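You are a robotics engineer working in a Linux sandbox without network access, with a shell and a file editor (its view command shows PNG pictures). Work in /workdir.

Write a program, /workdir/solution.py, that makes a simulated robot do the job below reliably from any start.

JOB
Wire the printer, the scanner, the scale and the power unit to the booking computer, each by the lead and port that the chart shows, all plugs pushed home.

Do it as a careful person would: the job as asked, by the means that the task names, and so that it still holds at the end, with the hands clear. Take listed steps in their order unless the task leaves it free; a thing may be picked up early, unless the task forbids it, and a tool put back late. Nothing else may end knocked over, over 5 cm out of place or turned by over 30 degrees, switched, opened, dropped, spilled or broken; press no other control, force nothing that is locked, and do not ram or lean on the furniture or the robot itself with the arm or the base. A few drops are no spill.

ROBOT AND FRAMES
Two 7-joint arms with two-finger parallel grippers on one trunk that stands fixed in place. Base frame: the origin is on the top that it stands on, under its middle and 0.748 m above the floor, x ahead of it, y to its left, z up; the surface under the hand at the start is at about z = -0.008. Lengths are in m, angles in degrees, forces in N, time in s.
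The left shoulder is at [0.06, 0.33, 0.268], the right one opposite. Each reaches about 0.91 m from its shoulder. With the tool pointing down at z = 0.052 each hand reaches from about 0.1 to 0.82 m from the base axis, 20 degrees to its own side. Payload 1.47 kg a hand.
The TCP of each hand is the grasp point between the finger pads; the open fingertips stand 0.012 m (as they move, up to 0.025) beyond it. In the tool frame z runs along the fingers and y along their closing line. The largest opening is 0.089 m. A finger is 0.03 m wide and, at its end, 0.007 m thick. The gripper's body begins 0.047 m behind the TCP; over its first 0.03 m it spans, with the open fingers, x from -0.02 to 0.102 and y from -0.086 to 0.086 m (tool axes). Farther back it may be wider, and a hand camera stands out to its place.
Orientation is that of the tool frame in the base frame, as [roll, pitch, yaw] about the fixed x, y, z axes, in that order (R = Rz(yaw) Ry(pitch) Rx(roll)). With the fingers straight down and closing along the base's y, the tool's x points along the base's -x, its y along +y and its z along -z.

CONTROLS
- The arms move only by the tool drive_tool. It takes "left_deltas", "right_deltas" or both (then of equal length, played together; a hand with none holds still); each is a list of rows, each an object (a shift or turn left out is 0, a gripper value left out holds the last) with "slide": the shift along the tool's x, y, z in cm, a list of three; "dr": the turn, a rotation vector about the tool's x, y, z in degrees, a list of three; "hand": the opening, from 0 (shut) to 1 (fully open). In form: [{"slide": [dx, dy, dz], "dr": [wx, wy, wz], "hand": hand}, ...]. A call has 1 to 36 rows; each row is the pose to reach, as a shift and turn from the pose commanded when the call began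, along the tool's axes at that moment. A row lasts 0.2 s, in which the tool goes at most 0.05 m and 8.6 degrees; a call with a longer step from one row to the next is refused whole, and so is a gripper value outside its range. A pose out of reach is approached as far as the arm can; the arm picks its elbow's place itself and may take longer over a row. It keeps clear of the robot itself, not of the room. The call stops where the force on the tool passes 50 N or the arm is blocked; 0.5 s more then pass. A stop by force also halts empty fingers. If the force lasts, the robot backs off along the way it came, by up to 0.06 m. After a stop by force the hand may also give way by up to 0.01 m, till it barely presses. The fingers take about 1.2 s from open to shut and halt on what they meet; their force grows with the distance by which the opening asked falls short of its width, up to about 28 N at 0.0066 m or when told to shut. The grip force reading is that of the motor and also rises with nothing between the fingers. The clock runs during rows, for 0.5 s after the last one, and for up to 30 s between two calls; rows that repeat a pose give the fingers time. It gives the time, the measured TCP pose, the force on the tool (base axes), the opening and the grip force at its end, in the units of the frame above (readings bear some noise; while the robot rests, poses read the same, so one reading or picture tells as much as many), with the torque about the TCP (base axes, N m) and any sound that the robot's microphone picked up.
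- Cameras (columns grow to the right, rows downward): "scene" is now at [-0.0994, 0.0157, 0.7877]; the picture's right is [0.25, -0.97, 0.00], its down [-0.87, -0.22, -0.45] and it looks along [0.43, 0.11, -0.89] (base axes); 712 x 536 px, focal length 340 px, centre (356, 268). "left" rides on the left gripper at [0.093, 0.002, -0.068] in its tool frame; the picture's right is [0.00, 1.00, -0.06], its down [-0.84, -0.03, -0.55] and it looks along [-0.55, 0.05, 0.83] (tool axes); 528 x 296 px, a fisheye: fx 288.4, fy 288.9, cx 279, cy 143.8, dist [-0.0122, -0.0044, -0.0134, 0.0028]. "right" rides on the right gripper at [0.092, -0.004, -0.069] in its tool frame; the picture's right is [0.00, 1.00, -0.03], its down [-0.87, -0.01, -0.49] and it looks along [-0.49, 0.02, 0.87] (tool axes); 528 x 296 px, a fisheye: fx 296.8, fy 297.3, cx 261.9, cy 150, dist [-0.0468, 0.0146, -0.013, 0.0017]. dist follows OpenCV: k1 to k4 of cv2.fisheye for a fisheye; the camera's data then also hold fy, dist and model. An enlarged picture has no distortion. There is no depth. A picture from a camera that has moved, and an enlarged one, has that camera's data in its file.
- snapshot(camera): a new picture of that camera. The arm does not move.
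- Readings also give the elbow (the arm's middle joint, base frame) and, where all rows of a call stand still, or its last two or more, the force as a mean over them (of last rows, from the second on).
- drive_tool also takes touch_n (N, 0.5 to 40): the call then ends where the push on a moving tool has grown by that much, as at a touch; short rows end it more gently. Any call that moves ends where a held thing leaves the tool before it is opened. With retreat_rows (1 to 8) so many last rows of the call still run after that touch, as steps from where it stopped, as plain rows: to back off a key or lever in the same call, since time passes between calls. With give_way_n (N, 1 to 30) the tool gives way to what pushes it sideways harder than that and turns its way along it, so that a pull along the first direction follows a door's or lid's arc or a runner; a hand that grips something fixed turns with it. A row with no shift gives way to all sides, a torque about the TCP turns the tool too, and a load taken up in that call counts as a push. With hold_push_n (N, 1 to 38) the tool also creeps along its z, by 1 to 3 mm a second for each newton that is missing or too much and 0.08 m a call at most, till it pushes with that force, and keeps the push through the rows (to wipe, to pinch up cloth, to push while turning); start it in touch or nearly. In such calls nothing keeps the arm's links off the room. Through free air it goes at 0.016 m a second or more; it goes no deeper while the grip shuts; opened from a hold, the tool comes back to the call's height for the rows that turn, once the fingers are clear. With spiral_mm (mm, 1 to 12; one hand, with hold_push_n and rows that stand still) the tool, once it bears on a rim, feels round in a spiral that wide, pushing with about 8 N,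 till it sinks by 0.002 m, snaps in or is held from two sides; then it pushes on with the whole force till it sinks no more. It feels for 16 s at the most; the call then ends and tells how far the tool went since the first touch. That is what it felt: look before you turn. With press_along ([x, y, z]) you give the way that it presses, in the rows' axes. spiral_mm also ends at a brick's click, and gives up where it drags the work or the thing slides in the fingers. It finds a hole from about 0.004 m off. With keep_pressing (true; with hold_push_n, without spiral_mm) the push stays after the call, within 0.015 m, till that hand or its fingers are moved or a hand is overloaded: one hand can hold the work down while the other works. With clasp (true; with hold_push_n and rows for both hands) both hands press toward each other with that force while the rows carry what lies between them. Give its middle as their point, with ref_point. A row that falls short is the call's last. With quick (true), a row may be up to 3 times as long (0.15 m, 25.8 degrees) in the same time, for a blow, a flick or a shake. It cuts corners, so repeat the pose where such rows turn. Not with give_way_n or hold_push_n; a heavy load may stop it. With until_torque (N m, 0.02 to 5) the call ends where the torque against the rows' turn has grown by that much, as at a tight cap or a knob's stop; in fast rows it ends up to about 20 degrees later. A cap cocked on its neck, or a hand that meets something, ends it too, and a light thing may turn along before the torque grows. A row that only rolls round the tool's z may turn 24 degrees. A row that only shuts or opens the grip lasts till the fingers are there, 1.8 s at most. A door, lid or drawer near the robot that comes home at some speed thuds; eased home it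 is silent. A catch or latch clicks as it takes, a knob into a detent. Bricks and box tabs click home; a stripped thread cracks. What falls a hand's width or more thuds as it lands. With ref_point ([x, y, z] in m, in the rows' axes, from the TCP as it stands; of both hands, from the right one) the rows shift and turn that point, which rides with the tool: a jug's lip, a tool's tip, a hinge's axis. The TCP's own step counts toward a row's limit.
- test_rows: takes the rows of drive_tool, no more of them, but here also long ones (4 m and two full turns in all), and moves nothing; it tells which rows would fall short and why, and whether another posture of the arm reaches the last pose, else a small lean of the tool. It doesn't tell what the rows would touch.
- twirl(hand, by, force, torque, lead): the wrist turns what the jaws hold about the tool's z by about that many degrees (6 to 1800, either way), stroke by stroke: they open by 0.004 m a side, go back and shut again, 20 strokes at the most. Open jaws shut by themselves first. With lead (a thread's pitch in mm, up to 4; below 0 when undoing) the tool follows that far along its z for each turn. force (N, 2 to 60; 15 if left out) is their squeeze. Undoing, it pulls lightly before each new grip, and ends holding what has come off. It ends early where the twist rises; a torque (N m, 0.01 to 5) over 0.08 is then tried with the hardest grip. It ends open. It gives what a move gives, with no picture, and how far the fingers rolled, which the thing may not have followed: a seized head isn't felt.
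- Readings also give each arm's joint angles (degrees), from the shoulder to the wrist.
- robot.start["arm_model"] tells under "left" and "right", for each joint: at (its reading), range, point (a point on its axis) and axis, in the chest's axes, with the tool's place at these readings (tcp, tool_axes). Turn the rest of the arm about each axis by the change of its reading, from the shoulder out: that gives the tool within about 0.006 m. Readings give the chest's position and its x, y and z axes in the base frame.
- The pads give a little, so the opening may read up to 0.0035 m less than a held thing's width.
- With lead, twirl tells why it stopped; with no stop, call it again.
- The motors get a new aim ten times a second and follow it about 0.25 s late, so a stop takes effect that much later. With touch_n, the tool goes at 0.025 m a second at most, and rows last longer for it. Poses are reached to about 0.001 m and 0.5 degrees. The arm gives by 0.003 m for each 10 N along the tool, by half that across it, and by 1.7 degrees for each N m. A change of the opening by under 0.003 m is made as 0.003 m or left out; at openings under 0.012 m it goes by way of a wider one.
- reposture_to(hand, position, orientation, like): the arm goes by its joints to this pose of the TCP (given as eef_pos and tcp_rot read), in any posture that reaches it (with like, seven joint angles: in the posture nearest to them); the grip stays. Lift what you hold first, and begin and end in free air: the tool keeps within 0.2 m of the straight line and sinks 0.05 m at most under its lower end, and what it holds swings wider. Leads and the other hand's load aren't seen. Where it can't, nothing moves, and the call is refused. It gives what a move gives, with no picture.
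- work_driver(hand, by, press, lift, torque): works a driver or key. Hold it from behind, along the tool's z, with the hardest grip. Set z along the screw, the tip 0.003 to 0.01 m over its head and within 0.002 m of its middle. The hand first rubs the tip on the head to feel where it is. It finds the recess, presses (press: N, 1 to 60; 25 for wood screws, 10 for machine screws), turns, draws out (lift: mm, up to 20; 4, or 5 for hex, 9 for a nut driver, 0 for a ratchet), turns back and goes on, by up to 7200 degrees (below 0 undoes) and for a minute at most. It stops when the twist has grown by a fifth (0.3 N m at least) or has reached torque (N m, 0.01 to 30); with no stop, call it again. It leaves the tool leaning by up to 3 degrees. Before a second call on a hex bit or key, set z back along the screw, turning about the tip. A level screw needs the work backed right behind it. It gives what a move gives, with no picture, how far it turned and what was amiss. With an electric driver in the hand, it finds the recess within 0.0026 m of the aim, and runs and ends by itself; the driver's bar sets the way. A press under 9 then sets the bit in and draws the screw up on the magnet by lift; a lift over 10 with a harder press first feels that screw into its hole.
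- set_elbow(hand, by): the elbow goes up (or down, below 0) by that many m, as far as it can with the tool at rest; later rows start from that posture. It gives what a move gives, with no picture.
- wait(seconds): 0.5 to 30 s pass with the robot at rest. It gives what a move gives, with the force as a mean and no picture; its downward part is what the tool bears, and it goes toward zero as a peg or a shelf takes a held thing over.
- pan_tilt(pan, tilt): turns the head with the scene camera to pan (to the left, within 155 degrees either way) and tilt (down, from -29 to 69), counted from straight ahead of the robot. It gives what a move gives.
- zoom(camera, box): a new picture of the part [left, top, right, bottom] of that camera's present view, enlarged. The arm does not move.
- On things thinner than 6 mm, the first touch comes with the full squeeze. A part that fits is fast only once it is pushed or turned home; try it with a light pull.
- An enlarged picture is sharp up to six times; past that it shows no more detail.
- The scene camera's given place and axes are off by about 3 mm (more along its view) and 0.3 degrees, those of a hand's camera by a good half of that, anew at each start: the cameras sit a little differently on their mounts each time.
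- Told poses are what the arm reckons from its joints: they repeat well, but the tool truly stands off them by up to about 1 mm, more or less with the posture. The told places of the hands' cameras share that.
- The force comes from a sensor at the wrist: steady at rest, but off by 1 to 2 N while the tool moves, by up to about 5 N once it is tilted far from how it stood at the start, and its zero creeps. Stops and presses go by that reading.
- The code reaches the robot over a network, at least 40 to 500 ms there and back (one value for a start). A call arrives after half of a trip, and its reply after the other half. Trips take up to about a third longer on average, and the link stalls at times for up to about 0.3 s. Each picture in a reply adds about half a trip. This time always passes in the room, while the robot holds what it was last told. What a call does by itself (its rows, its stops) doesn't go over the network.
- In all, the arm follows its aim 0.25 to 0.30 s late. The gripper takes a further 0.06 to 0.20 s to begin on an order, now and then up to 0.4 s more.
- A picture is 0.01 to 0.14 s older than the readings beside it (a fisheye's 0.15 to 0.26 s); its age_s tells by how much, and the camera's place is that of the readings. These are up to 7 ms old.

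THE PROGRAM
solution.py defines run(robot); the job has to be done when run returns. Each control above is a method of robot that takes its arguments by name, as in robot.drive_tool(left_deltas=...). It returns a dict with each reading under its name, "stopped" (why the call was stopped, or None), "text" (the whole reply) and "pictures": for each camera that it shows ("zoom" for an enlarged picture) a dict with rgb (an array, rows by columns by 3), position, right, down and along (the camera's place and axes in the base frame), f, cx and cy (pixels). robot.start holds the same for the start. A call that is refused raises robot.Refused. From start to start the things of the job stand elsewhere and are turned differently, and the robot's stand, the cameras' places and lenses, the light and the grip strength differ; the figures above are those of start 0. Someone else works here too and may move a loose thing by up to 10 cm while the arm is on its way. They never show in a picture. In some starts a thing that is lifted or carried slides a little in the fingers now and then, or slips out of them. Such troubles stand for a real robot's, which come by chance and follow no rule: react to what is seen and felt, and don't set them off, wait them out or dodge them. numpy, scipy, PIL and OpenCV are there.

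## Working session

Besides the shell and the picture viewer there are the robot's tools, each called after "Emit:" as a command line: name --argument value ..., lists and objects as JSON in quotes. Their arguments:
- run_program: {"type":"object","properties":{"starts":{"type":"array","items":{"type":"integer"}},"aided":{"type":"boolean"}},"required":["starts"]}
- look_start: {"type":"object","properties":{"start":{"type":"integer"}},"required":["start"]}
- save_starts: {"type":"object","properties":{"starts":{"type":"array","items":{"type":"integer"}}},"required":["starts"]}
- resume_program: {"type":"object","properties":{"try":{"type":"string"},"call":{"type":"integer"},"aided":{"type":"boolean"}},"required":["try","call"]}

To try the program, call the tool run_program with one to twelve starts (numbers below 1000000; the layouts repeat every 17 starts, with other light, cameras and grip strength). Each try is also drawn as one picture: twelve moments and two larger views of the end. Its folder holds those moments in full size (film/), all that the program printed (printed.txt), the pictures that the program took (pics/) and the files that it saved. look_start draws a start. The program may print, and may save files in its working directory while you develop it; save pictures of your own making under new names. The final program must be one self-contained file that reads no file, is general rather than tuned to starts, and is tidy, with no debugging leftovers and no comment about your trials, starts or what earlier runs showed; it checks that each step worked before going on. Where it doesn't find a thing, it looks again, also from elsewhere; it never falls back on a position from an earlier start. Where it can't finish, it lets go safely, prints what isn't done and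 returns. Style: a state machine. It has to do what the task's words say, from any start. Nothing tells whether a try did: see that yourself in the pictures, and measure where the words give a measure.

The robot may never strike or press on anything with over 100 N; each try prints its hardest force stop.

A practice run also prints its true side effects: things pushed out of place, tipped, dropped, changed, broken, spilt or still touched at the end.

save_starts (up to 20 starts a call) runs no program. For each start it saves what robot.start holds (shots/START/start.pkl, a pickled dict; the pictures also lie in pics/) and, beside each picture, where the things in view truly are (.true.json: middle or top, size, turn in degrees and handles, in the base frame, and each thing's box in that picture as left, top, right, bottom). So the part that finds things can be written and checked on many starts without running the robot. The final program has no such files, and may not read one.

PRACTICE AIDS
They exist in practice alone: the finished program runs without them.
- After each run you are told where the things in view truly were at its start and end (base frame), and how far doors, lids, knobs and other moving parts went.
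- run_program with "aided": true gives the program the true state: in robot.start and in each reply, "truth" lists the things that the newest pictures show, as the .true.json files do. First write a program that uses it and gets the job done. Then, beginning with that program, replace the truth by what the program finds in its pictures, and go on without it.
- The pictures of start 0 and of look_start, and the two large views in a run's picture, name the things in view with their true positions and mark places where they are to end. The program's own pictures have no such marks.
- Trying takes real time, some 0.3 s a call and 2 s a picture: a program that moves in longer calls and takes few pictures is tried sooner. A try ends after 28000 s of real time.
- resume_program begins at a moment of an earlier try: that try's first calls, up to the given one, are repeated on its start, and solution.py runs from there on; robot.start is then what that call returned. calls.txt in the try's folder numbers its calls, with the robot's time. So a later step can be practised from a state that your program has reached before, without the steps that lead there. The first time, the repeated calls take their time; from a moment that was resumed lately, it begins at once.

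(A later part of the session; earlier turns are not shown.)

Emit:
run_program --starts '[0]' --aided true

```text
start 0: the program ran to its end; ended at 28 s after 32 calls; force stops 0; side effects: none; picture: runs/003_start0/film.png
truly, at the start (base frame, m): white lead middle [0.203, 0.299, -0.005]; white plug middle [0.209, 0.526, -0.003], turned -9.0 degrees; white plug middle [0.259, 0.104, -0.003], turned -110.0 degrees; orange lead middle [0.247, 0.225, -0.004]; orange plug middle [0.299, 0.388, -0.003], turned -63.0 degrees; orange plug middle [0.302, 0.031, -0.003], turned -173.0 degrees; yellow lead middle [0.353, -0.036, -0.005]; yellow plug middle [0.37, 0.167, -0.001], turned -5.0 degrees; yellow plug middle [0.335, -0.239, -0.001], turned 175.0 degrees; black lead middle [0.161, -0.043, -0.005]; black plug middle [0.144, 0.191, -0.002], turned -8.0 degrees; black plug middle [0.287, -0.236, -0.002], turned -128.0 degrees; desk scanner middle [0.403, 0.295, 0.075], turned -85.0 degrees; desk scale middle [0.454, -0.111, 0.027], turned -86.0 degrees; booking computer middle [0.469, 0.112, 0.024], turned -87.0 degrees; waybill printer middle [0.442, 0.469, 0.047], turned -54.0 degrees
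truly, at the end (base frame, m): white lead middle [0.203, 0.299, -0.005]; white plug middle [0.209, 0.526, -0.003], turned -9.0 degrees; white plug middle [0.259, 0.104, -0.003], turned -110.0 degrees; orange lead middle [0.247, 0.225, -0.004]; orange plug middle [0.299, 0.388, -0.003], turned -63.0 degrees; orange plug middle [0.302, 0.031, -0.003], turned -173.0 degrees; yellow lead middle [0.353, -0.036, -0.005]; yellow plug middle [0.37, 0.167, -0.001], turned -5.0 degrees; yellow plug middle [0.335, -0.239, -0.001], turned 175.0 degrees; black lead middle [0.161, -0.043, -0.005]; black plug middle [0.144, 0.191, -0.002], turned -8.0 degrees; black plug middle [0.287, -0.236, -0.002], turned -128.0 degrees; power unit middle [0.457, -0.296, 0.027], turned -73.0 degrees; desk scale middle [0.454, -0.111, 0.027], turned -86.0 degrees; booking computer middle [0.469, 0.112, 0.024], turned -87.0 degrees; wiring chart middle [0.637, 0.001, 0.124], turned -87.0 degrees
op_z': [-0.008, 0.005]}, {'name': 'black plug', 'centre': [0.287, -0.236, -0.002], 'size': [0.013, 0.013, 0.048], 'yaw': -128.0, 'tilt': 90, 'foot_top_z': [-0.008, 0.005]}, {'name': 'waybill printer', 'centre': [0.442, 0.469, 0.047], 'size': [0.13, 0.11, 0.111], 'yaw': -54.0, 'tilt': 0, 'foot_top_z': [-0.008, 0.103]}, {'name': 'desk scanner', 'centre': [0.403, 0.295, 0.075], 'size': [0.085, 0.11, 0.166], 'yaw': -85.0, 'tilt': 0, 'foot_top_z': [-0.008, 0.158]}]
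10.72 times; it has an f, cx and cy of its own (536, 712, 3)
move right [0.28 0.1  0.2 ] -> [0.2804, 0.0998, 0.1996] [180.0, 0.0, -180.0] [0.3, -0.3, 0.2] 0.0889 None [73.8, 4.2, -11.2, 116.8, 1.0, 59.0, -117.9] []
move right [0.33 0.11 0.09] -> [0.3298, 0.1096, 0.09] [179.9, 24.7, -180.0] [0.9, 0.2, 0.6] 0.0889 None [82.7, 16.2, -19.1, 126.4, -33.5, 31.8, -87.5] []
{'position': array([0.2166, 0.1047, 0.1145]), 'right': array([-0.0125,  0.9996,  0.0223]), 'down': array([ 0.591 , -0.0106,  0.8066]), 'along': array([ 0.8065,  0.0233, -0.5908]), 'f': 939.2, 'cx': 652.1, 'cy': 49.4, 'age_s': 0.168, 'rgb': (528, 528, 3)}
{'position': array([0.2166, 0.1047, 0.1145]), 'right': array([-0.0124,  0.9996,  0.0224]), 'down': array([ 0.591 , -0.0107,  0.8065]), 'along': array([ 0.8065,  0.0233, -0.5908]), 'f': 1088.8, 'cx': 431.5, 'cy': 26.1, 'age_s': 0.175, 'rgb': (528, 528, 3)}
{'position': array([0.2166, 0.1047, 0.1145]), 'right': array([-0.0124,  0.9996,  0.0223]), 'down': array([ 0.591 , -0.0107,  0.8065]), 'along': array([ 0.8065,  0.0233, -0.5908]), 'f': 1104.2, 'cx': 147.6, 'cy': 29.1, 'age_s': 0.16, 'rgb': (528, 528, 3)}
{'position': array([0.2166, 0.1047, 0.1145]), 'right': array([-0.0124,  0.9996,  0.0223]), 'down': array([ 0.591 , -0.0107,  0.8065]), 'along': array([ 0.8065,  0.0233, -0.5908]), 'f': 981.3, 'cx': -87.0, 'cy': 51.7, 'age_s': 0.157, 'rgb': (528, 528, 3)}
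move right [0.289 0.104 0.057] -> [0.2897, 0.104, 0.0569] [179.9, 0.5, -179.9] [0.2, -0.1, -0.1] 0.0889 None [66.4, 18.9, -4.3, 123.8, 1.7, 37.0, -119.0] []
move right [0.332 0.031 0.057] -> [0.3317, 0.0311, 0.057] [-180.0, 0.0, -179.9] [-0.1, 0.0, 0.3] 0.0889 None [58.9, 13.1, -5.8, 132.3, 2.3, 34.6, -128.7] []
move right [ 0.365 -0.239  0.06 ] -> [0.3636, -0.2394, 0.0611] [-179.8, -0.2, 179.8] [0.4, -0.3, 0.0] 0.0889 None [41.0, -10.6, -26.0, 159.4, -9.3, 30.7, -156.3] []
move right [ 0.317 -0.236  0.06 ] -> [0.3172, -0.2357, 0.0598] [-179.8, -0.1, 179.8] [0.2, 0.0, -0.2] 0.0889 None [39.0, -19.4, -22.2, 167.5, -14.2, 31.5, -149.7] []
```

```bash
cd /workdir; ls runs/003_start0 runs/003_start0/pics; cut -c1-900 runs/003_start0/printed.txt | head -50; cat runs/003_start0/calls.txt | cut -c1-200; cat > dev/mont.py <<'E'
import sys,cv2,numpy as np
# mont.py out cols width files...
out,cols,w=sys.argv[1],int(sys.argv[2]),int(sys.argv[3])
ims=[]
for f in sys.argv[4:]:
    im=cv2.imread(f); im=cv2.resize(im,(w,int(im.shape[0]*w/im.shape[1])),interpolation=cv2.INTER_AREA)
    cv2.putText(im,f.split('/')[-1][:-4],(3,13),0,0.45,(0,255,255),1); ims.append(im)
rows=[]
for i in range(0,len(ims),cols):
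    r=ims[i:i+cols]; h=max(x.shape[0] for x in r)
    r=[np.pad(x,((0,h-x.shape[0]),(0,0),(0,0))) for x in r]
    while len(r)<cols:r.append(np.zeros_like(r[0]))
    rows.append(np.hstack(r))
cv2.imwrite(out,np.vstack(rows))
E
python3 dev/mont.py tmp/a.png 2 712 $(ls runs/003_start0/pics/*zoom*.png | head -8)
```

```text
runs/003_start0:
calls.txt
film
film.png
pics
printed.txt
r1.pkl
scene.pkl
solution.py

runs/003_start0/pics:
000_left.json
000_left.png
000_right.json
000_right.png
000_scene.json
000_scene.png
004_scene.json
004_scene.png
005_zoom.json
005_zoom.png
006_zoom.json
006_zoom.png
007_zoom.json
007_zoom.png
008_zoom.json
008_zoom.png
009_zoom.json
009_zoom.png
010_zoom.json
010_zoom.png
011_zoom.json
011_zoom.png
012_zoom.json
012_zoom.png
013_zoom.json
013_zoom.png
014_zoom.json
014_zoom.png
018_right.json
018_right.png
019_zoom.json
019_zoom.png
020_zoom.json
020_zoom.png
021_zoom.json
021_zoom.png
022_zoom.json
022_zoom.png
025_right.json
025_right.png
026_zoom.json
026_zoom.png
028_right.json
028_right.png
029_zoom.json
029_zoom.png
032_right.json
032_right.png
033_zoom.json
033_zoom.png
035_right.json
035_right.png
036_zoom.json
036_zoom.png
[{'name': 'white lead', 'centre': [0.203, 0.299, -0.005], 'corners': [[0.205, 0.505, -0.003], [0.205, 0.505, -0.003], [0.214, 0.126, -0.002], [0.238, 0.111, -0.003]], 'top_z': -0.002}, {'name': 'white plug', 'centre': [0.209, 0.526, -0.003], 'size': [0.018, 0.011, 0.047], 'yaw': -9.0, 'tilt': 90, 'foot_top_z': [-0.008, 0.003]}, {'name': 'white plug', 'centre': [0.259, 0.104, -0.003], 'size': [0.018, 0.011, 0.047], 'yaw': -110.0, 'tilt': 90, 'foot_top_z': [-0.008, 0.003]}, {'name': 'orange lead', 'centre': [0.247, 0.225, -0.004], 'corners': [[0.28, 0.378, -0.003], [0.237, 0.349, -0.004], [0.299, 0.052, -0.003], [0.299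, 0.052, -0.003]], 'top_z': -0.002}, {'name': 'orange plug', 'centre': [0.299, 0.388, -0.003], 'size': [0.018, 0.011, 0.047], 'yaw': -63.0, 'tilt': 90, 'foot_top_z': [-0.008, 0.003]}, {'name': 'orange plug', 'centre': [0.302, 0.031, -0.003], 'size': [0.018, 0.011, 0.047], 'ya
move left [0.2  0.55 0.35] -> [0.1998, 0.5504, 0.3502] [-179.9, 0.0, -179.9] [0.2, -0.3, 0.1] 0.0889 None [55.6, -89.4, -30.7, 123.7, -46.3, 135.2, -161.3] []
time_s: 2.3
left_eef_pos: [0.1998, 0.5504, 0.3502]
left_tcp_rot: [-179.9, 0.0, -179.9]
left_ft_force: [0.2, -0.3, 0.1]
left_moment: [0.04, 0.02, 0.0]
left_finger_gap: 0.0889
left_grip_force: 0.1
left_joint angles: [55.6, -89.4, -30.7, 123.7, -46.3, 135.2, -161.3]
left_elbow: [-0.0829, 0.5872, 0.316]
right_eef_pos: [0.3901, -0.0294, 0.3292]
right_tcp_rot: [180.0, 0.0, -180.0]
right_ft_force: [0.1, 0.1, 0.0]
right_moment: [-0.01, 0.02, 0.0]
right_finger_gap: 0.0889
right_grip_force: 0.0
right_joint angles: [36.9, -6.4, 5.0, 107.3, 0.6, 79.1, -138.2]
right_elbow: [0.073, -0.3149, 0.565]
left joints allow a turn about the tool's z of: [40.0, -360.0]
chest position: [0.0001, -0.0001, 0.2679]
chest axes: [[1.0, 0.0, 0.0], [0.0, 1.0, 0.0], [0.0, 0.0, 1.0]]
head pan, tilt: [14.5, 63.4]
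dict_keys(['stopped', 'text', 'time_s', 'left_eef_pos', 'left_tcp_rot', 'left_ft_force', 'left_moment', 'left_finger_gap', 'left_grip_force', 'left_joint angles', 'left_elbow', 'right_eef_pos', 'right_tcp_rot', 'right_ft_force', 'right_moment', 'right_finger_gap', 'right_grip_force', 'right_joint angles', 'right_elbow', "left joints allow a turn about the tool's z of", 'chest position', 'chest axes', 'head pan, tilt', 'truth', 'pictures'])
move right [ 0.2  -0.5   0.35] -> [0.2005, -0.5001, 0.3494] [179.9, 0.0, -179.9] [0.5, 0.0, 0.0] 0.0889 None [49.9, -85.1, -29.6, 129.7, -38.4, 127.7, -158.9] []
{'position': array([-0.0994,  0.0157,  0.7877]), 'right': array([ 0.251, -0.968,  0.   ]), 'down': array([-0.8656, -0.2245, -0.4476]), 'along': array([ 0.4333,  0.1124, -0.8942]), 'f': 2031.6, 'cx': 281.2, 'cy': 546.2, 'age_s': 0.035, 'rgb': (536, 712, 3)}
{'position': array([-0.0994,  0.0157,  0.7877]), 'right': array([ 0.251, -0.968,  0.   ]), 'down': array([-0.8656, -0.2245, -0.4476]), 'along': array([ 0.4333,  0.1124, -0.8942]), 'f': 2022.2, 'cx': -209.8, 'cy': 416.9, 'age_s': 0.042, 'rgb': (536, 712, 3)}
{'position': array([-0.0994,  0.0157,  0.7877]), 'right': array([ 0.251, -0.968,  0.   ]), 'down': array([-0.8656, -0.2245, -0.4476]), 'along': array([ 0.4333,  0.1124, -0.8942]), 'f': 2031.6, 'cx': 712.0, 'cy': 522.3, 'age_s': 0.036, 'rgb': (536, 712, 3)}
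{'position': array([-0.0994,  0.0157,  0.7877]), 'right': array([ 0.251, -0.968,  0.   ]), 'down': array([-0.8656, -0.2245, -0.4476]), 'along': array([ 0.4333,  0.1124, -0.8942]), 'f': 2031.6, 'cx': 981.2, 'cy': 689.8, 'age_s': 0.044, 'rgb': (536, 712, 3)}
{'position': array([-0.0994,  0.0157,  0.7877]), 'right': array([ 0.251, -0.968,  0.   ]), 'down': array([-0.8656, -0.2245, -0.4476]), 'along': array([ 0.4333,  0.1124, -0.8942]), 'f': 2022.2, 'cx': -730.9, 'cy': 327.6, 'age_s': 0.028, 'rgb': (536, 712, 3)}
{'position': array([-0.0994,  0.0157,  0.7877]), 'right': array([ 0.251, -0.968,  0.   ]), 'down': array([-0.8656, -0.2245, -0.4476]), 'along': array([ 0.4333,  0.1124, -0.8942]), 'f': 1016.8, 'cx': 192.8, 'cy': 649.8, 'age_s': 0.035, 'rgb': (536, 712, 3)}
{'position': array([-0.0994,  0.0157,  0.7877]), 'right': array([ 0.251, -0.968,  0.   ]), 'down': array([-0.8656, -0.2245, -0.4476]), 'along': array([ 0.4333,  0.1124, -0.8942]), 'f': 2022.2, 'cx': 260.7, 'cy': 244.2, 'age_s': 0.043, 'rgb': (536, 712, 3)}
{'position': array([-0.0994,  0.0157,  0.7877]), 'right': array([ 0.251, -0.968,  0.   ]), 'down': array([-0.8656, -0.2245, -0.4476]), 'along': array([ 0.4333,  0.1124, -0.8942]), 'f': 2031.6, 'cx': -466.7, 'cy': 139.4, 'age_s': 0.027, 'rgb': (536, 712, 3)}
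7.12 times; it has an f, cx and cy of its own (536, 712, 3) [{'name': 'white lead', 'centre': [0.203, 0.299, -0.005], 'corners': [[0.205, 0.505, -0.003], [0.205, 0.505, -0.003], [0.214, 0.126, -0.002], [0.238, 0.111, -0.003]], 'top_z': -0.002}, {'name': 'white plug', 'centre': [0.209, 0.526, -0.003], 'size': [0.018, 0.011, 0.047], 'yaw': -9.0, 'tilt': 90, 'foot_top_z': [-0.008, 0.003]}, {'name': 'white plug', 'centre': [0.259, 0.104, -0.003], 'size': [0.018, 0.011, 0.047], 'yaw': -110.0, 'tilt': 90, 'foot_top_z': [-0.008, 0.003]}, {'name': 'orange lead', 'centre': [0.247, 0.225, -0.004], 'corners': [[0.28, 0.378, -0.003], [0.237, 0.349, -0.004], [0.299, 0.052, -0.003], [0.299, 0.052, -0.003]], 'top_z': -0.002}, {'name': 'orange plug', 'centre': [0.299, 0.388, -0.003], 'size': [0.018, 0.011, 0.047], 'yaw': -63.0, 'tilt': 90, 'foot_top_z': [-0.008, 0.003]}, {'name': 'orange plug', 'centre'
10.72 times; it has an f, cx and cy of its own (536, 712, 3)
move right [0.28 0.1  0.2 ] -> [0.2804, 0.0998, 0.1996] [180.0, 0.0, -180.0] [0.3, -0.3, 0.2] 0.0889 None [73.8, 4.2, -11.2, 116.8, 1.0, 59.0, -117.9] []
move right [0.33 0.11 0.09] -> [0.3298, 0.1096, 0.09] [179.9, 24.7, -180.0] [0.9, 0.2, 0.6] 0.0889 None [82.7, 16.2, -19.1, 126.4, -33.5, 31.8, -87.5] []
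{'position': array([0.2166, 0.1047, 0.1145]), 'right': array([-0.0125,  0.9996,  0.0223]), 'down': array([ 0.591 , -0.0106,  0.8066]), 'along': array([ 0.8065,  0.0233, -0.5908]), 'f': 939.2, 'cx': 652.1, 'cy': 49.4, 'age_s': 0.168, 'rgb': (528, 528, 3)}
{'position': array([0.2166, 0.1047, 0.1145]), 'right': array([-0.0124,  0.9996,  0.0224]), 'down': array([ 0.591 , -0.0107,  0.8065]), 'along': array([ 0.8065,  0.0233, -0.5908]), 'f': 1088.8, 'cx': 431.5, 'cy': 26.1, 'age_s': 0.175, 'rgb': (528, 528, 3)}
{'position': array([0.2166, 0.1047, 0.1145]), 'right': array([-0.0124,  0.9996,  0.0223]), 'down': array([ 0.591 , -0.0107,  0.8065]), 'along': array([ 0.8065,  0.0233, -0.5908]), 'f': 1104.2, 'cx': 147.6, 'cy': 29.1, 'age_s': 0.16, 'rgb': (528, 528, 3)}
{'position': array([0.2166, 0.1047, 0.1145]), 'right': array([-0.0124,  0.9996,  0.0223]), 'down': array([ 0.591 , -0.0107,  0.8065]), 'along': array([ 0.8065,  0.0233, -0.5908]), 'f': 981.3, 'cx': -87.0, 'cy': 51.7, 'age_s': 0.157, 'rgb': (528, 528, 3)}
move right [0.289 0.104 0.057] -> [0.2897, 0.104, 0.0569] [179.9, 0.5, -179.9] [0.2, -0.1, -0.1] 0.0889 None [66.4, 18.9, -4.3, 123.8, 1.7, 37.0, -119.0] []
move right [0.332 0.031 0.057] -> [0.3317, 0.0311, 0.057] [-180.0, 0.0, -179.9] [-0.1, 0.0, 0.3] 0.0889 None [58.9, 13.1, -5.8, 132.3, 2.3, 34.6, -128.7] []
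move right [ 0.365 -0.239  0.06 ] -> [0.3636, -0.2394, 0.0611] [-179.8, -0.2, 179.8] [0.4, -0.3, 0.0] 0.0889 None [41.0, -10.6, -26.0, 159.4, -9.3, 30.7, -156.3] []
move right [ 0.317 -0.236  0.06 ] -> [0.3172, -0.2357, 0.0598] [-179.8, -0.1, 179.8] [0.2, 0.0, -0.2] 0.0889 None [39.0, -19.4, -22.2, 167.5, -14.2, 31.5, -149.7] []
1 2.3 s drive_tool
2 5.9 s drive_tool
3 6.1 s snapshot
4 6.5 s zoom
5 6.8 s zoom
6 7.2 s zoom
7 7.5 s zoom
8 7.8 s zoom
9 8.2 s zoom
10 8.5 s zoom
11 8.9 s zoom
12 9.2 s zoom
13 9.6 s zoom
14 13.9 s drive_tool
15 15.7 s drive_tool
16 15.9 s snapshot
17 16.2 s zoom
18 16.6 s zoom
19 16.9 s zoom
20 17.3 s zoom
21 19.2 s drive_tool
22 19.4 s snapshot
23 19.7 s zoom
24 21.4 s drive_tool
25 21.7 s snapshot
26 22.1 s zoom
27 24.7 s drive_tool
28 24.9 s snapshot
29 25.3 s zoom
30 26.8 s drive_tool
31 27.0 s snapshot
32 27.3 s zoom
```

View /workdir/tmp/a.png

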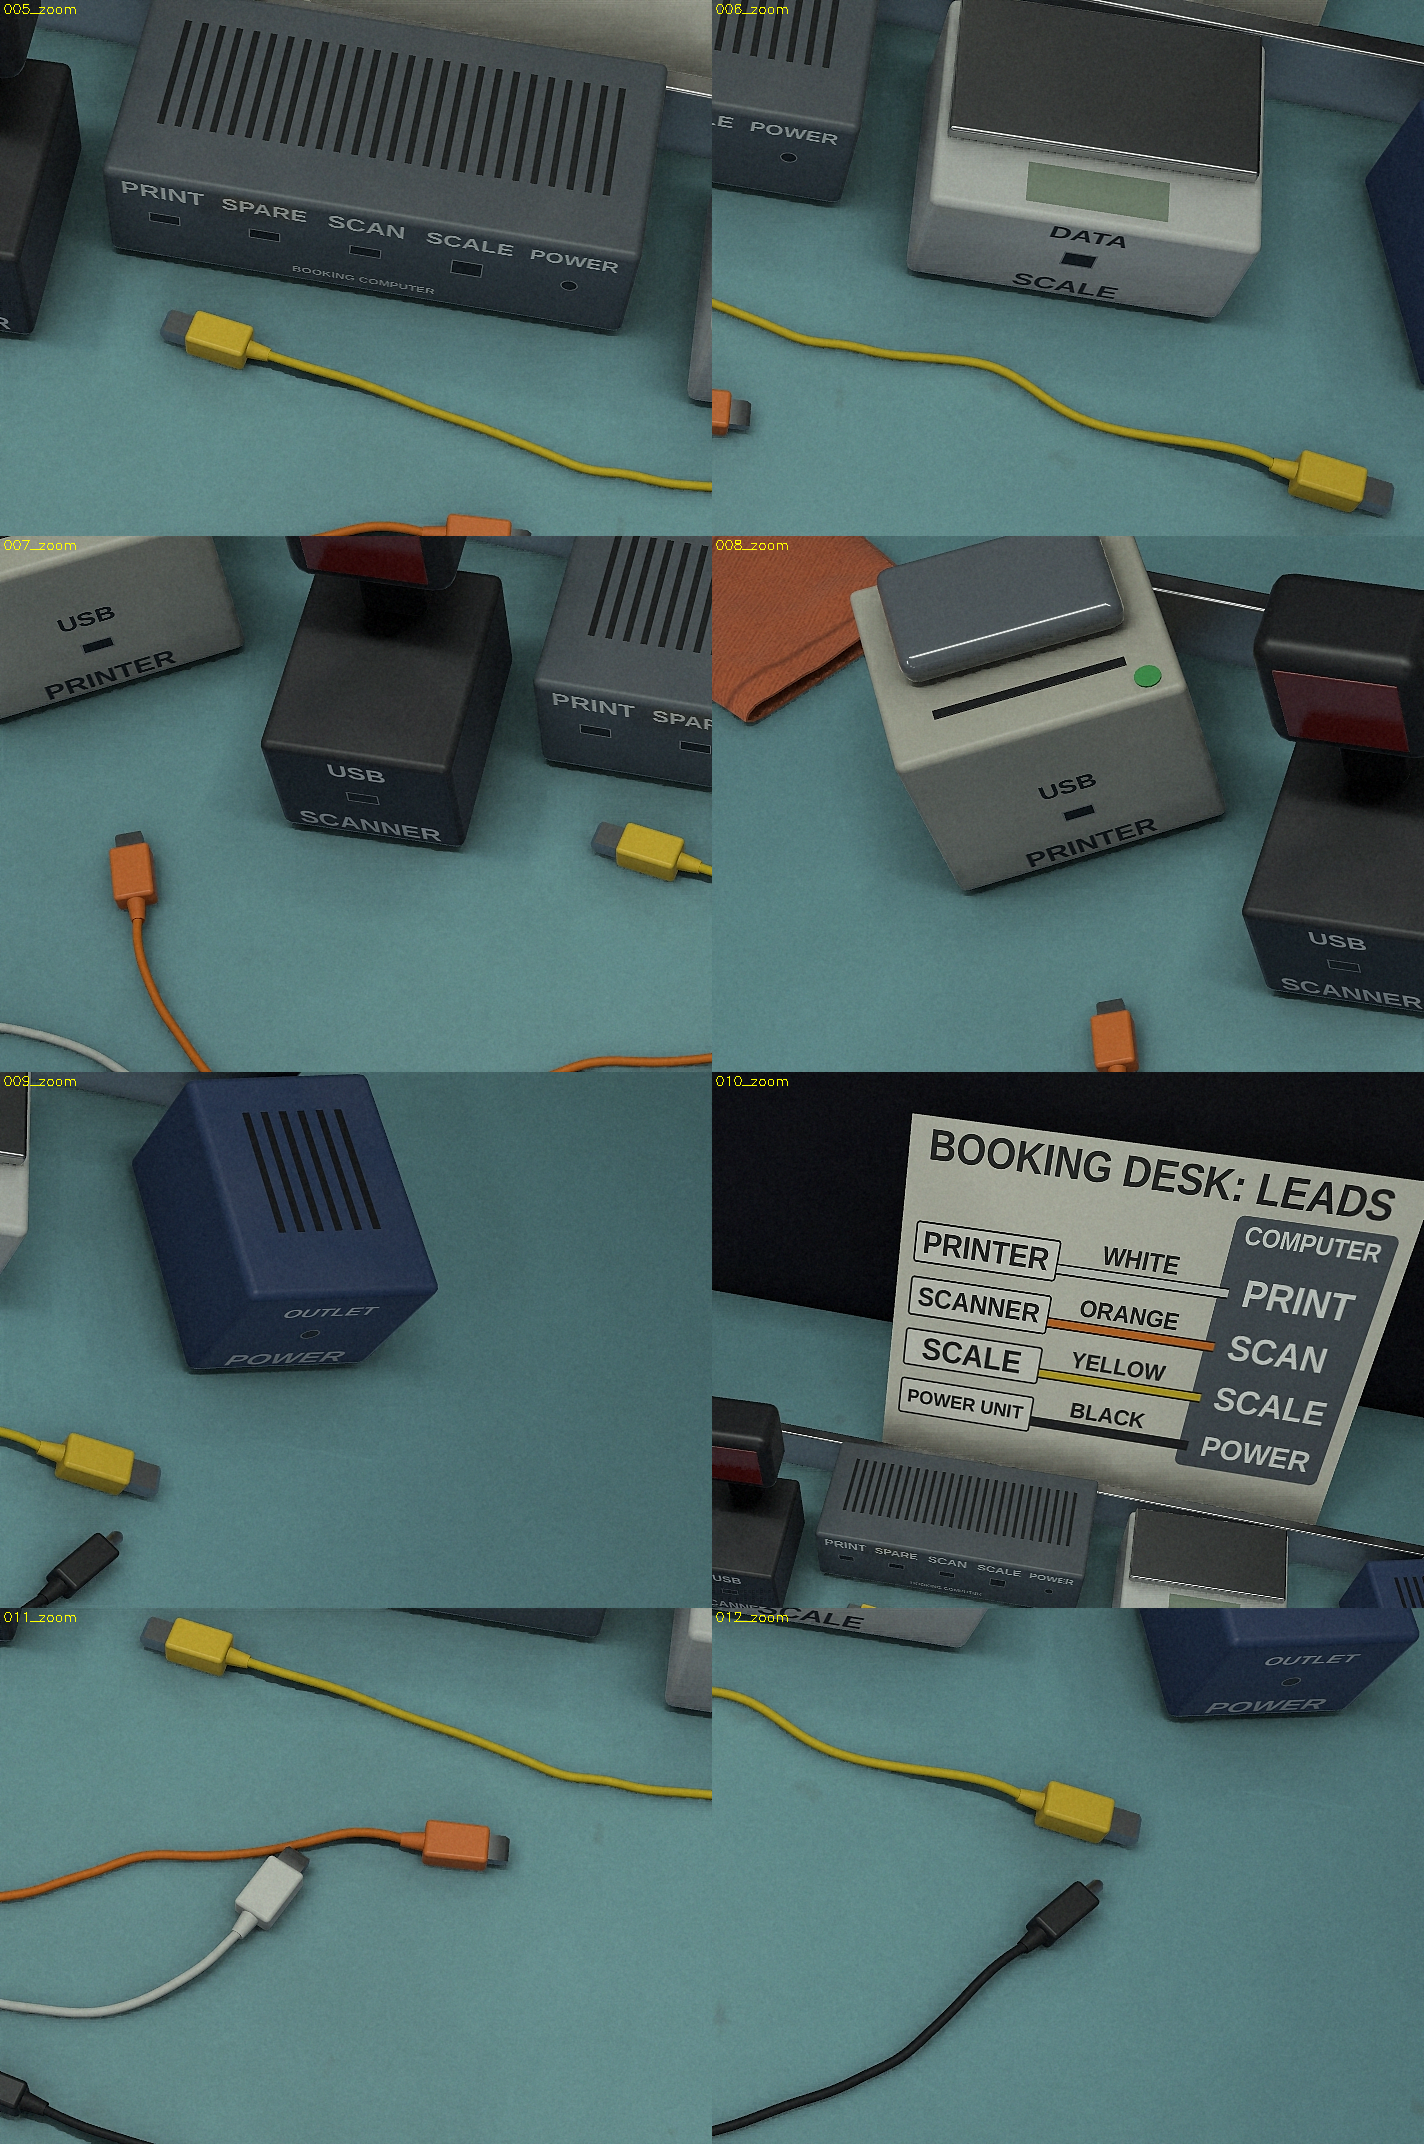

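```bash
cd /workdir; P=runs/003_start0/pics; python3 dev/mont.py tmp/a.png 3 528 $P/018_right.png $P/025_right.png $P/032_right.png $P/019_zoom.png $P/020_zoom.png $P/021_zoom.png $P/026_zoom.png $P/033_zoom.png $P/036_zoom.png
```

```text
(no output)
```

View /workdir/tmp/a.png

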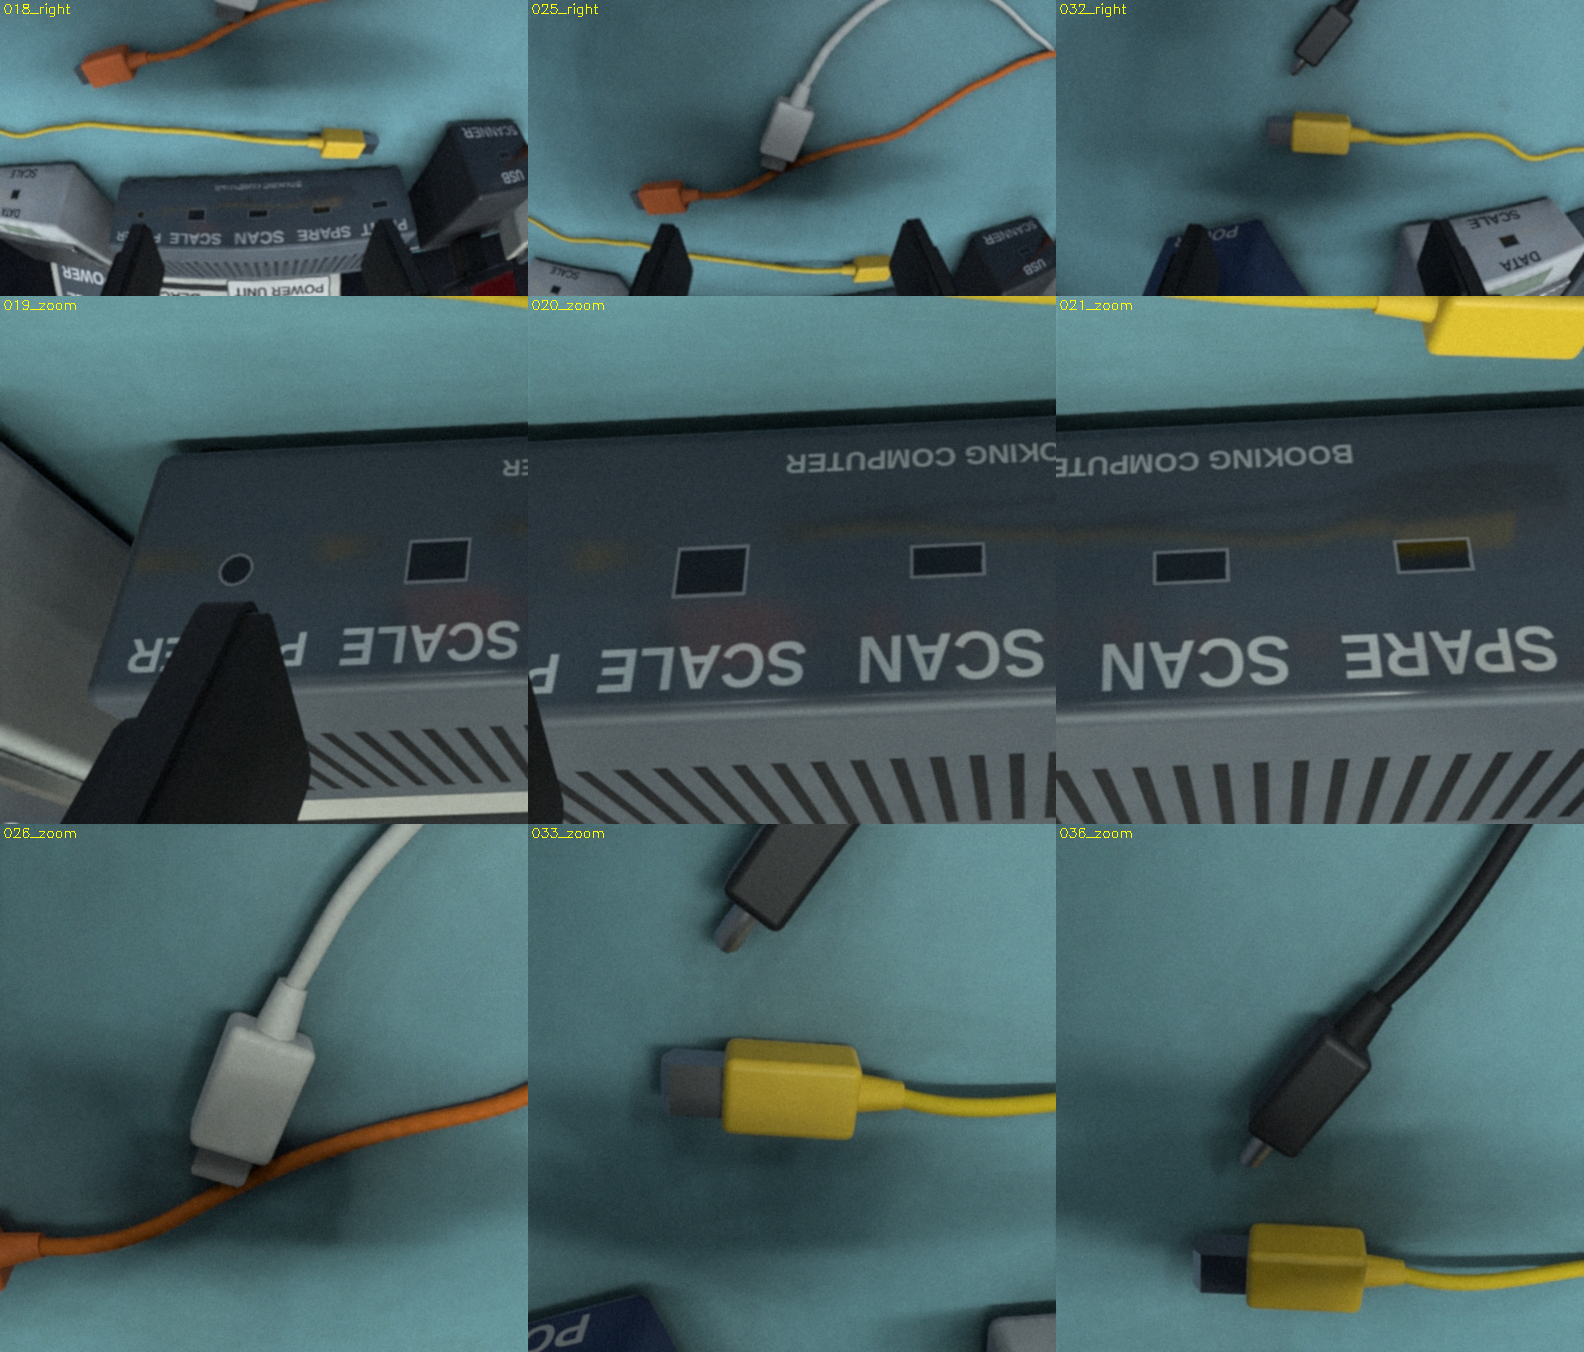

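View /workdir/runs/003_start0/film.png

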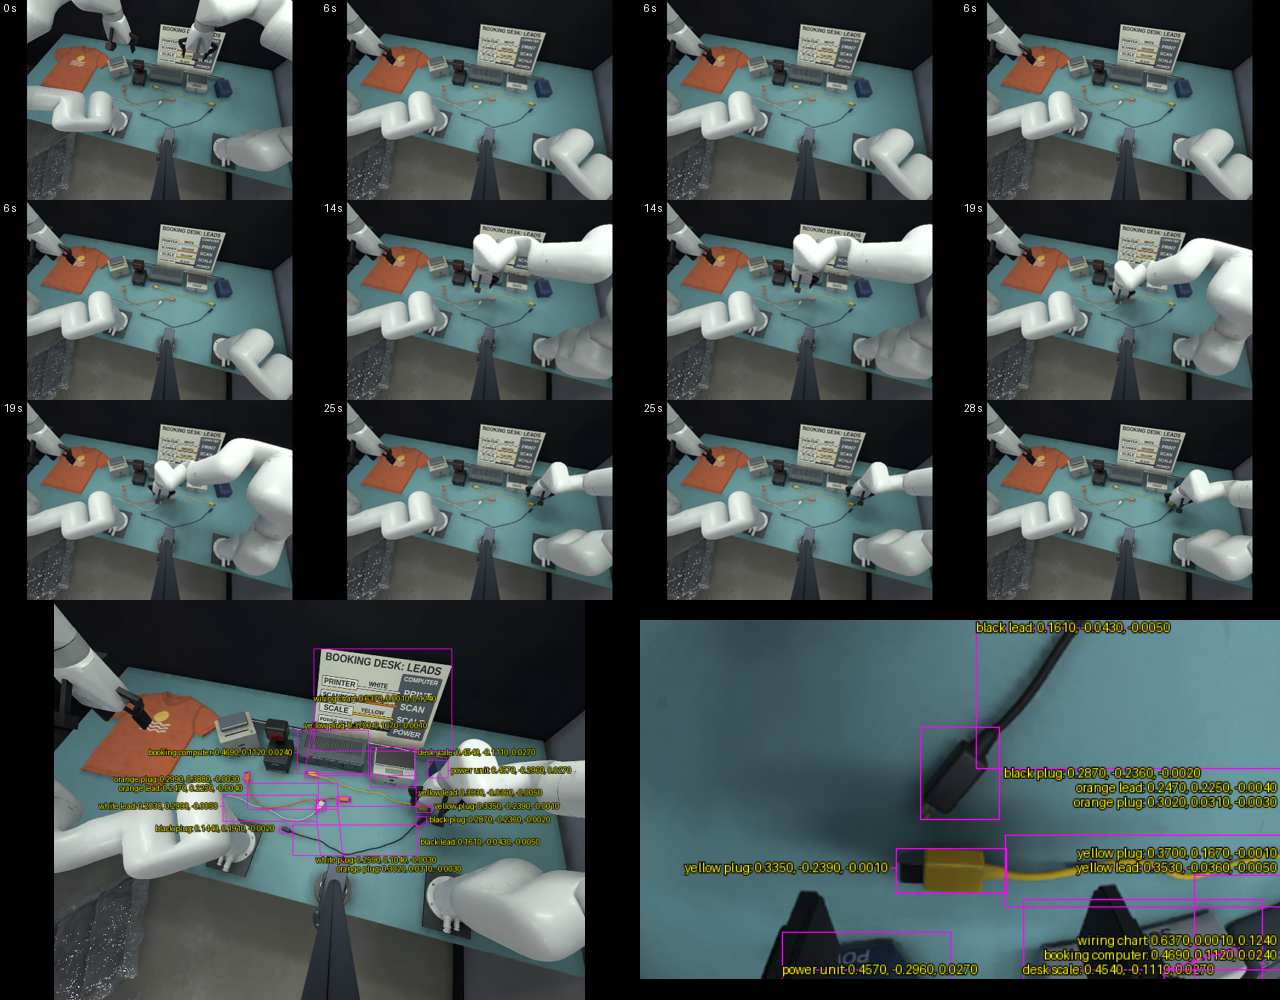

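Emit:
save_starts --starts '[17,18,19,20,23,24,34,40,51,57,1000,5003,77777,123456,999999,500006,31,32]'

```text
shots/17: start.pkl, pics/000_scene.true.json, pics/000_right.true.json, pics/000_left.true.json
shots/18: start.pkl, pics/000_scene.true.json, pics/000_right.true.json, pics/000_left.true.json
shots/19: start.pkl, pics/000_scene.true.json, pics/000_right.true.json, pics/000_left.true.json
shots/20: start.pkl, pics/000_scene.true.json, pics/000_right.true.json, pics/000_left.true.json
shots/23: start.pkl, pics/000_scene.true.json, pics/000_right.true.json, pics/000_left.true.json
shots/24: start.pkl, pics/000_scene.true.json, pics/000_right.true.json, pics/000_left.true.json
shots/34: start.pkl, pics/000_scene.true.json, pics/000_right.true.json, pics/000_left.true.json
shots/40: start.pkl, pics/000_scene.true.json, pics/000_right.true.json, pics/000_left.true.json
shots/51: start.pkl, pics/000_scene.true.json, pics/000_right.true.json, pics/000_left.true.json
shots/57: start.pkl, pics/000_scene.true.json, pics/000_right.true.json, pics/000_left.true.json
shots/1000: start.pkl, pics/000_scene.true.json, pics/000_right.true.json, pics/000_left.true.json
shots/5003: start.pkl, pics/000_scene.true.json, pics/000_right.true.json, pics/000_left.true.json
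shots/77777: start.pkl, pics/000_scene.true.json, pics/000_right.true.json, pics/000_left.true.json
shots/123456: start.pkl, pics/000_scene.true.json, pics/000_right.true.json, pics/000_left.true.json
shots/999999: start.pkl, pics/000_scene.true.json, pics/000_right.true.json, pics/000_left.true.json
shots/500006: start.pkl, pics/000_scene.true.json, pics/000_right.true.json, pics/000_left.true.json
shots/31: start.pkl, pics/000_scene.true.json, pics/000_right.true.json, pics/000_left.true.json
shots/32: start.pkl, pics/000_scene.true.json, pics/000_right.true.json, pics/000_left.true.json
```

```bash
cd /workdir; cat > tmp/truth2.py <<'E'
import json,pickle,os
for i in sorted(map(int,os.listdir('shots')),key=lambda i:(i%17,i)):
    th={}
    for c in ('scene','left','right'):
        for t in json.load(open(f'shots/{i}/pics/000_{c}.true.json'))['things']:
            th[(t['name'],tuple(t['centre']))]=t
    print(i%17,i,' | '.join(f"{t['name'].split()[-1][:5]} {t['centre'][0]:.3f} {t['centre'][1]:.3f} {t['yaw']:.0f} {t['size'][0]}" for k,t in sorted(th.items()) if 'lead' not in t['name'] and ('plug' not in t['name'] or 'white' in t['name']) and 'chart' not in t['name']))
E
python3 tmp/truth2.py; python3 -c "
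import cv2, numpy as np
ims=[cv2.imread(f'shots/{i}/pics/000_scene.png')[30:400] for i in (17,34,23,40,1000,999999)]
cv2.imwrite(f'tmp/m0.png',np.vstack([np.hstack(ims[j*2:j*2+2]) for j in range(3)]))
"
```

```text
0 0 compu 0.469 0.112 -87 0.24 | scale 0.454 -0.111 -86 0.14 | scann 0.403 0.295 -85 0.085 | print 0.442 0.469 -54 0.13 | plug 0.209 0.526 -9 0.018 | plug 0.259 0.104 -110 0.018
0 17 compu 0.469 0.112 -87 0.24 | scale 0.454 -0.111 -86 0.14 | scann 0.403 0.295 -85 0.085 | plug 0.209 0.526 -9 0.018 | plug 0.258 0.104 -110 0.018
0 34 scale 0.454 -0.111 -86 0.14 | scann 0.403 0.295 -85 0.085 | print 0.442 0.469 -54 0.13 | plug 0.209 0.526 -9 0.018 | plug 0.258 0.104 -110 0.018
0 51 compu 0.469 0.112 -87 0.24 | scale 0.454 -0.111 -86 0.14 | scann 0.403 0.295 -85 0.085 | plug 0.209 0.526 -9 0.018 | plug 0.258 0.104 -110 0.018
1 1 compu 0.462 -0.062 -91 0.24 | scale 0.483 -0.291 -92 0.14 | scann 0.450 0.161 -79 0.085 | print 0.431 0.303 -66 0.13 | plug 0.099 -0.161 169 0.018 | plug 0.206 0.252 -51 0.018
1 18 compu 0.462 -0.062 -91 0.24 | scale 0.483 -0.291 -92 0.14 | scann 0.450 0.161 -79 0.085 | print 0.431 0.303 -66 0.13 | plug 0.099 -0.161 169 0.018 | plug 0.206 0.252 -51 0.018
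2 2 compu 0.488 -0.039 -86 0.24 | scale 0.479 -0.261 -95 0.14 | scann 0.475 0.155 -86 0.085 | print 0.413 0.326 -49 0.13 | plug 0.212 -0.013 -177 0.018 | plug 0.300 0.377 -60 0.018
2 19 compu 0.488 -0.039 -86 0.24 | scale 0.479 -0.261 -95 0.14 | scann 0.475 0.155 -86 0.085 | unit 0.501 -0.420 -82 0.08 | plug 0.212 -0.013 -177 0.018 | plug 0.300 0.377 -60 0.018
2 77777 compu 0.488 -0.039 -86 0.24 | scann 0.475 0.155 -86 0.085 | print 0.413 0.326 -49 0.13 | plug 0.212 -0.013 -177 0.018 | plug 0.300 0.377 -60 0.018
2 123456 compu 0.488 -0.039 -86 0.24 | scale 0.479 -0.261 -95 0.14 | scann 0.475 0.155 -86 0.085 | print 0.413 0.326 -49 0.13 | plug 0.212 -0.013 -177 0.018 | plug 0.300 0.377 -60 0.018
2 500006 compu 0.488 -0.039 -86 0.24 | scale 0.479 -0.261 -95 0.14 | scann 0.475 0.155 -86 0.085 | unit 0.501 -0.420 -82 0.08 | plug 0.212 -0.013 -177 0.018 | plug 0.300 0.377 -60 0.018
3 3 scale 0.461 -0.088 -93 0.14 | scann 0.475 0.335 -98 0.085 | print 0.444 0.480 -94 0.13 | plug 0.234 0.429 48 0.018 | plug 0.286 0.006 -153 0.018
3 20 scale 0.461 -0.087 -93 0.14 | scann 0.475 0.335 -98 0.085 | print 0.444 0.480 -94 0.13 | plug 0.234 0.429 48 0.018 | plug 0.286 0.006 -153 0.018
4 4 compu 0.462 -0.044 -95 0.24 | scale 0.468 -0.260 -92 0.14 | scann 0.479 0.149 -87 0.085 | plug 0.094 -0.167 172 0.018 | plug 0.252 0.255 -7 0.018
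5 5 compu 0.465 -0.050 -94 0.24 | scale 0.442 -0.269 -90 0.14 | scann 0.425 0.169 -88 0.085 | unit 0.391 -0.428 -91 0.08 | plug 0.160 -0.095 178 0.018 | plug 0.220 0.311 47 0.018
5 5003 compu 0.465 -0.050 -94 0.24 | scale 0.442 -0.269 -90 0.14 | scann 0.425 0.169 -88 0.085 | print 0.432 0.321 -105 0.13 | plug 0.160 -0.095 178 0.018 | plug 0.220 0.311 47 0.018
6 6 compu 0.465 0.134 -86 0.24 | scale 0.490 -0.083 -86 0.14 | scann 0.410 0.331 -83 0.085 | print 0.588 0.432 -93 0.13 | plug 0.194 0.047 -160 0.018 | plug 0.298 0.469 -5 0.018
6 23 compu 0.466 0.134 -86 0.24 | scale 0.490 -0.083 -86 0.14 | scann 0.410 0.331 -83 0.085 | plug 0.194 0.047 -160 0.018 | plug 0.298 0.469 -5 0.018
6 40 compu 0.466 0.134 -86 0.24 | scale 0.490 -0.083 -86 0.14 | scann 0.410 0.331 -83 0.085 | plug 0.194 0.047 -160 0.018 | plug 0.298 0.469 -5 0.018
6 57 scale 0.490 -0.083 -86 0.14 | scann 0.410 0.331 -83 0.085 | print 0.588 0.432 -93 0.13 | plug 0.194 0.047 -160 0.018 | plug 0.298 0.469 -5 0.018
7 7 scale 0.439 -0.658 -90 0.14 | scann 0.434 -0.251 -96 0.085 | unit 0.389 -0.842 -101 0.08 | print 0.435 -0.103 -86 0.13 | plug 0.107 -0.646 104 0.018 | plug 0.246 -0.249 -5 0.018Traceback (most recent call last):
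  File "/workdir/tmp/truth2.py", line 7, in <module>
    print(i%17,i,' | '.join(f"{t['name'].split()[-1][:5]} {t['centre'][0]:.3f} {t['centre'][1]:.3f} {t['yaw']:.0f} {t['size'][0]}" for k,t in sorted(th.items()) if 'lead' not in t['name'] and ('plug' not in t['name'] or 'white' in t['name']) and 'chart' not in t['name']))
                 ~~~~~~~~~~^^^^^^^^^^^^^^^^^^^^^^^^^^^^^^^^^^^^^^^^^^^^^^^^^^^^^^^^^^^^^^^^^^^^^^^^^^^^^^^^^^^^^^^^^^^^^^^^^^^^^^^^^^^^^^^^^^^^^^^^^^^^^^^^^^^^^^^^^^^^^^^^^^^^^^^^^^^^^^^^^^^^^^^^^^^^^^^^^^^^^^^^^^^^^^^^^^^^^^^^^^^^^^^^^^^^^^^^^^^^^^^^^^^^^^^^^^^^^^^^^^^^
  File "/workdir/tmp/truth2.py", line 7, in <genexpr>
    print(i%17,i,' | '.join(f"{t['name'].split()[-1][:5]} {t['centre'][0]:.3f} {t['centre'][1]:.3f} {t['yaw']:.0f} {t['size'][0]}" for k,t in sorted(th.items()) if 'lead' not in t['name'] and ('plug' not in t['name'] or 'white' in t['name']) and 'chart' not in t['name']))
                                                                                                     ~^^^^^^^
KeyError: 'yaw'
```

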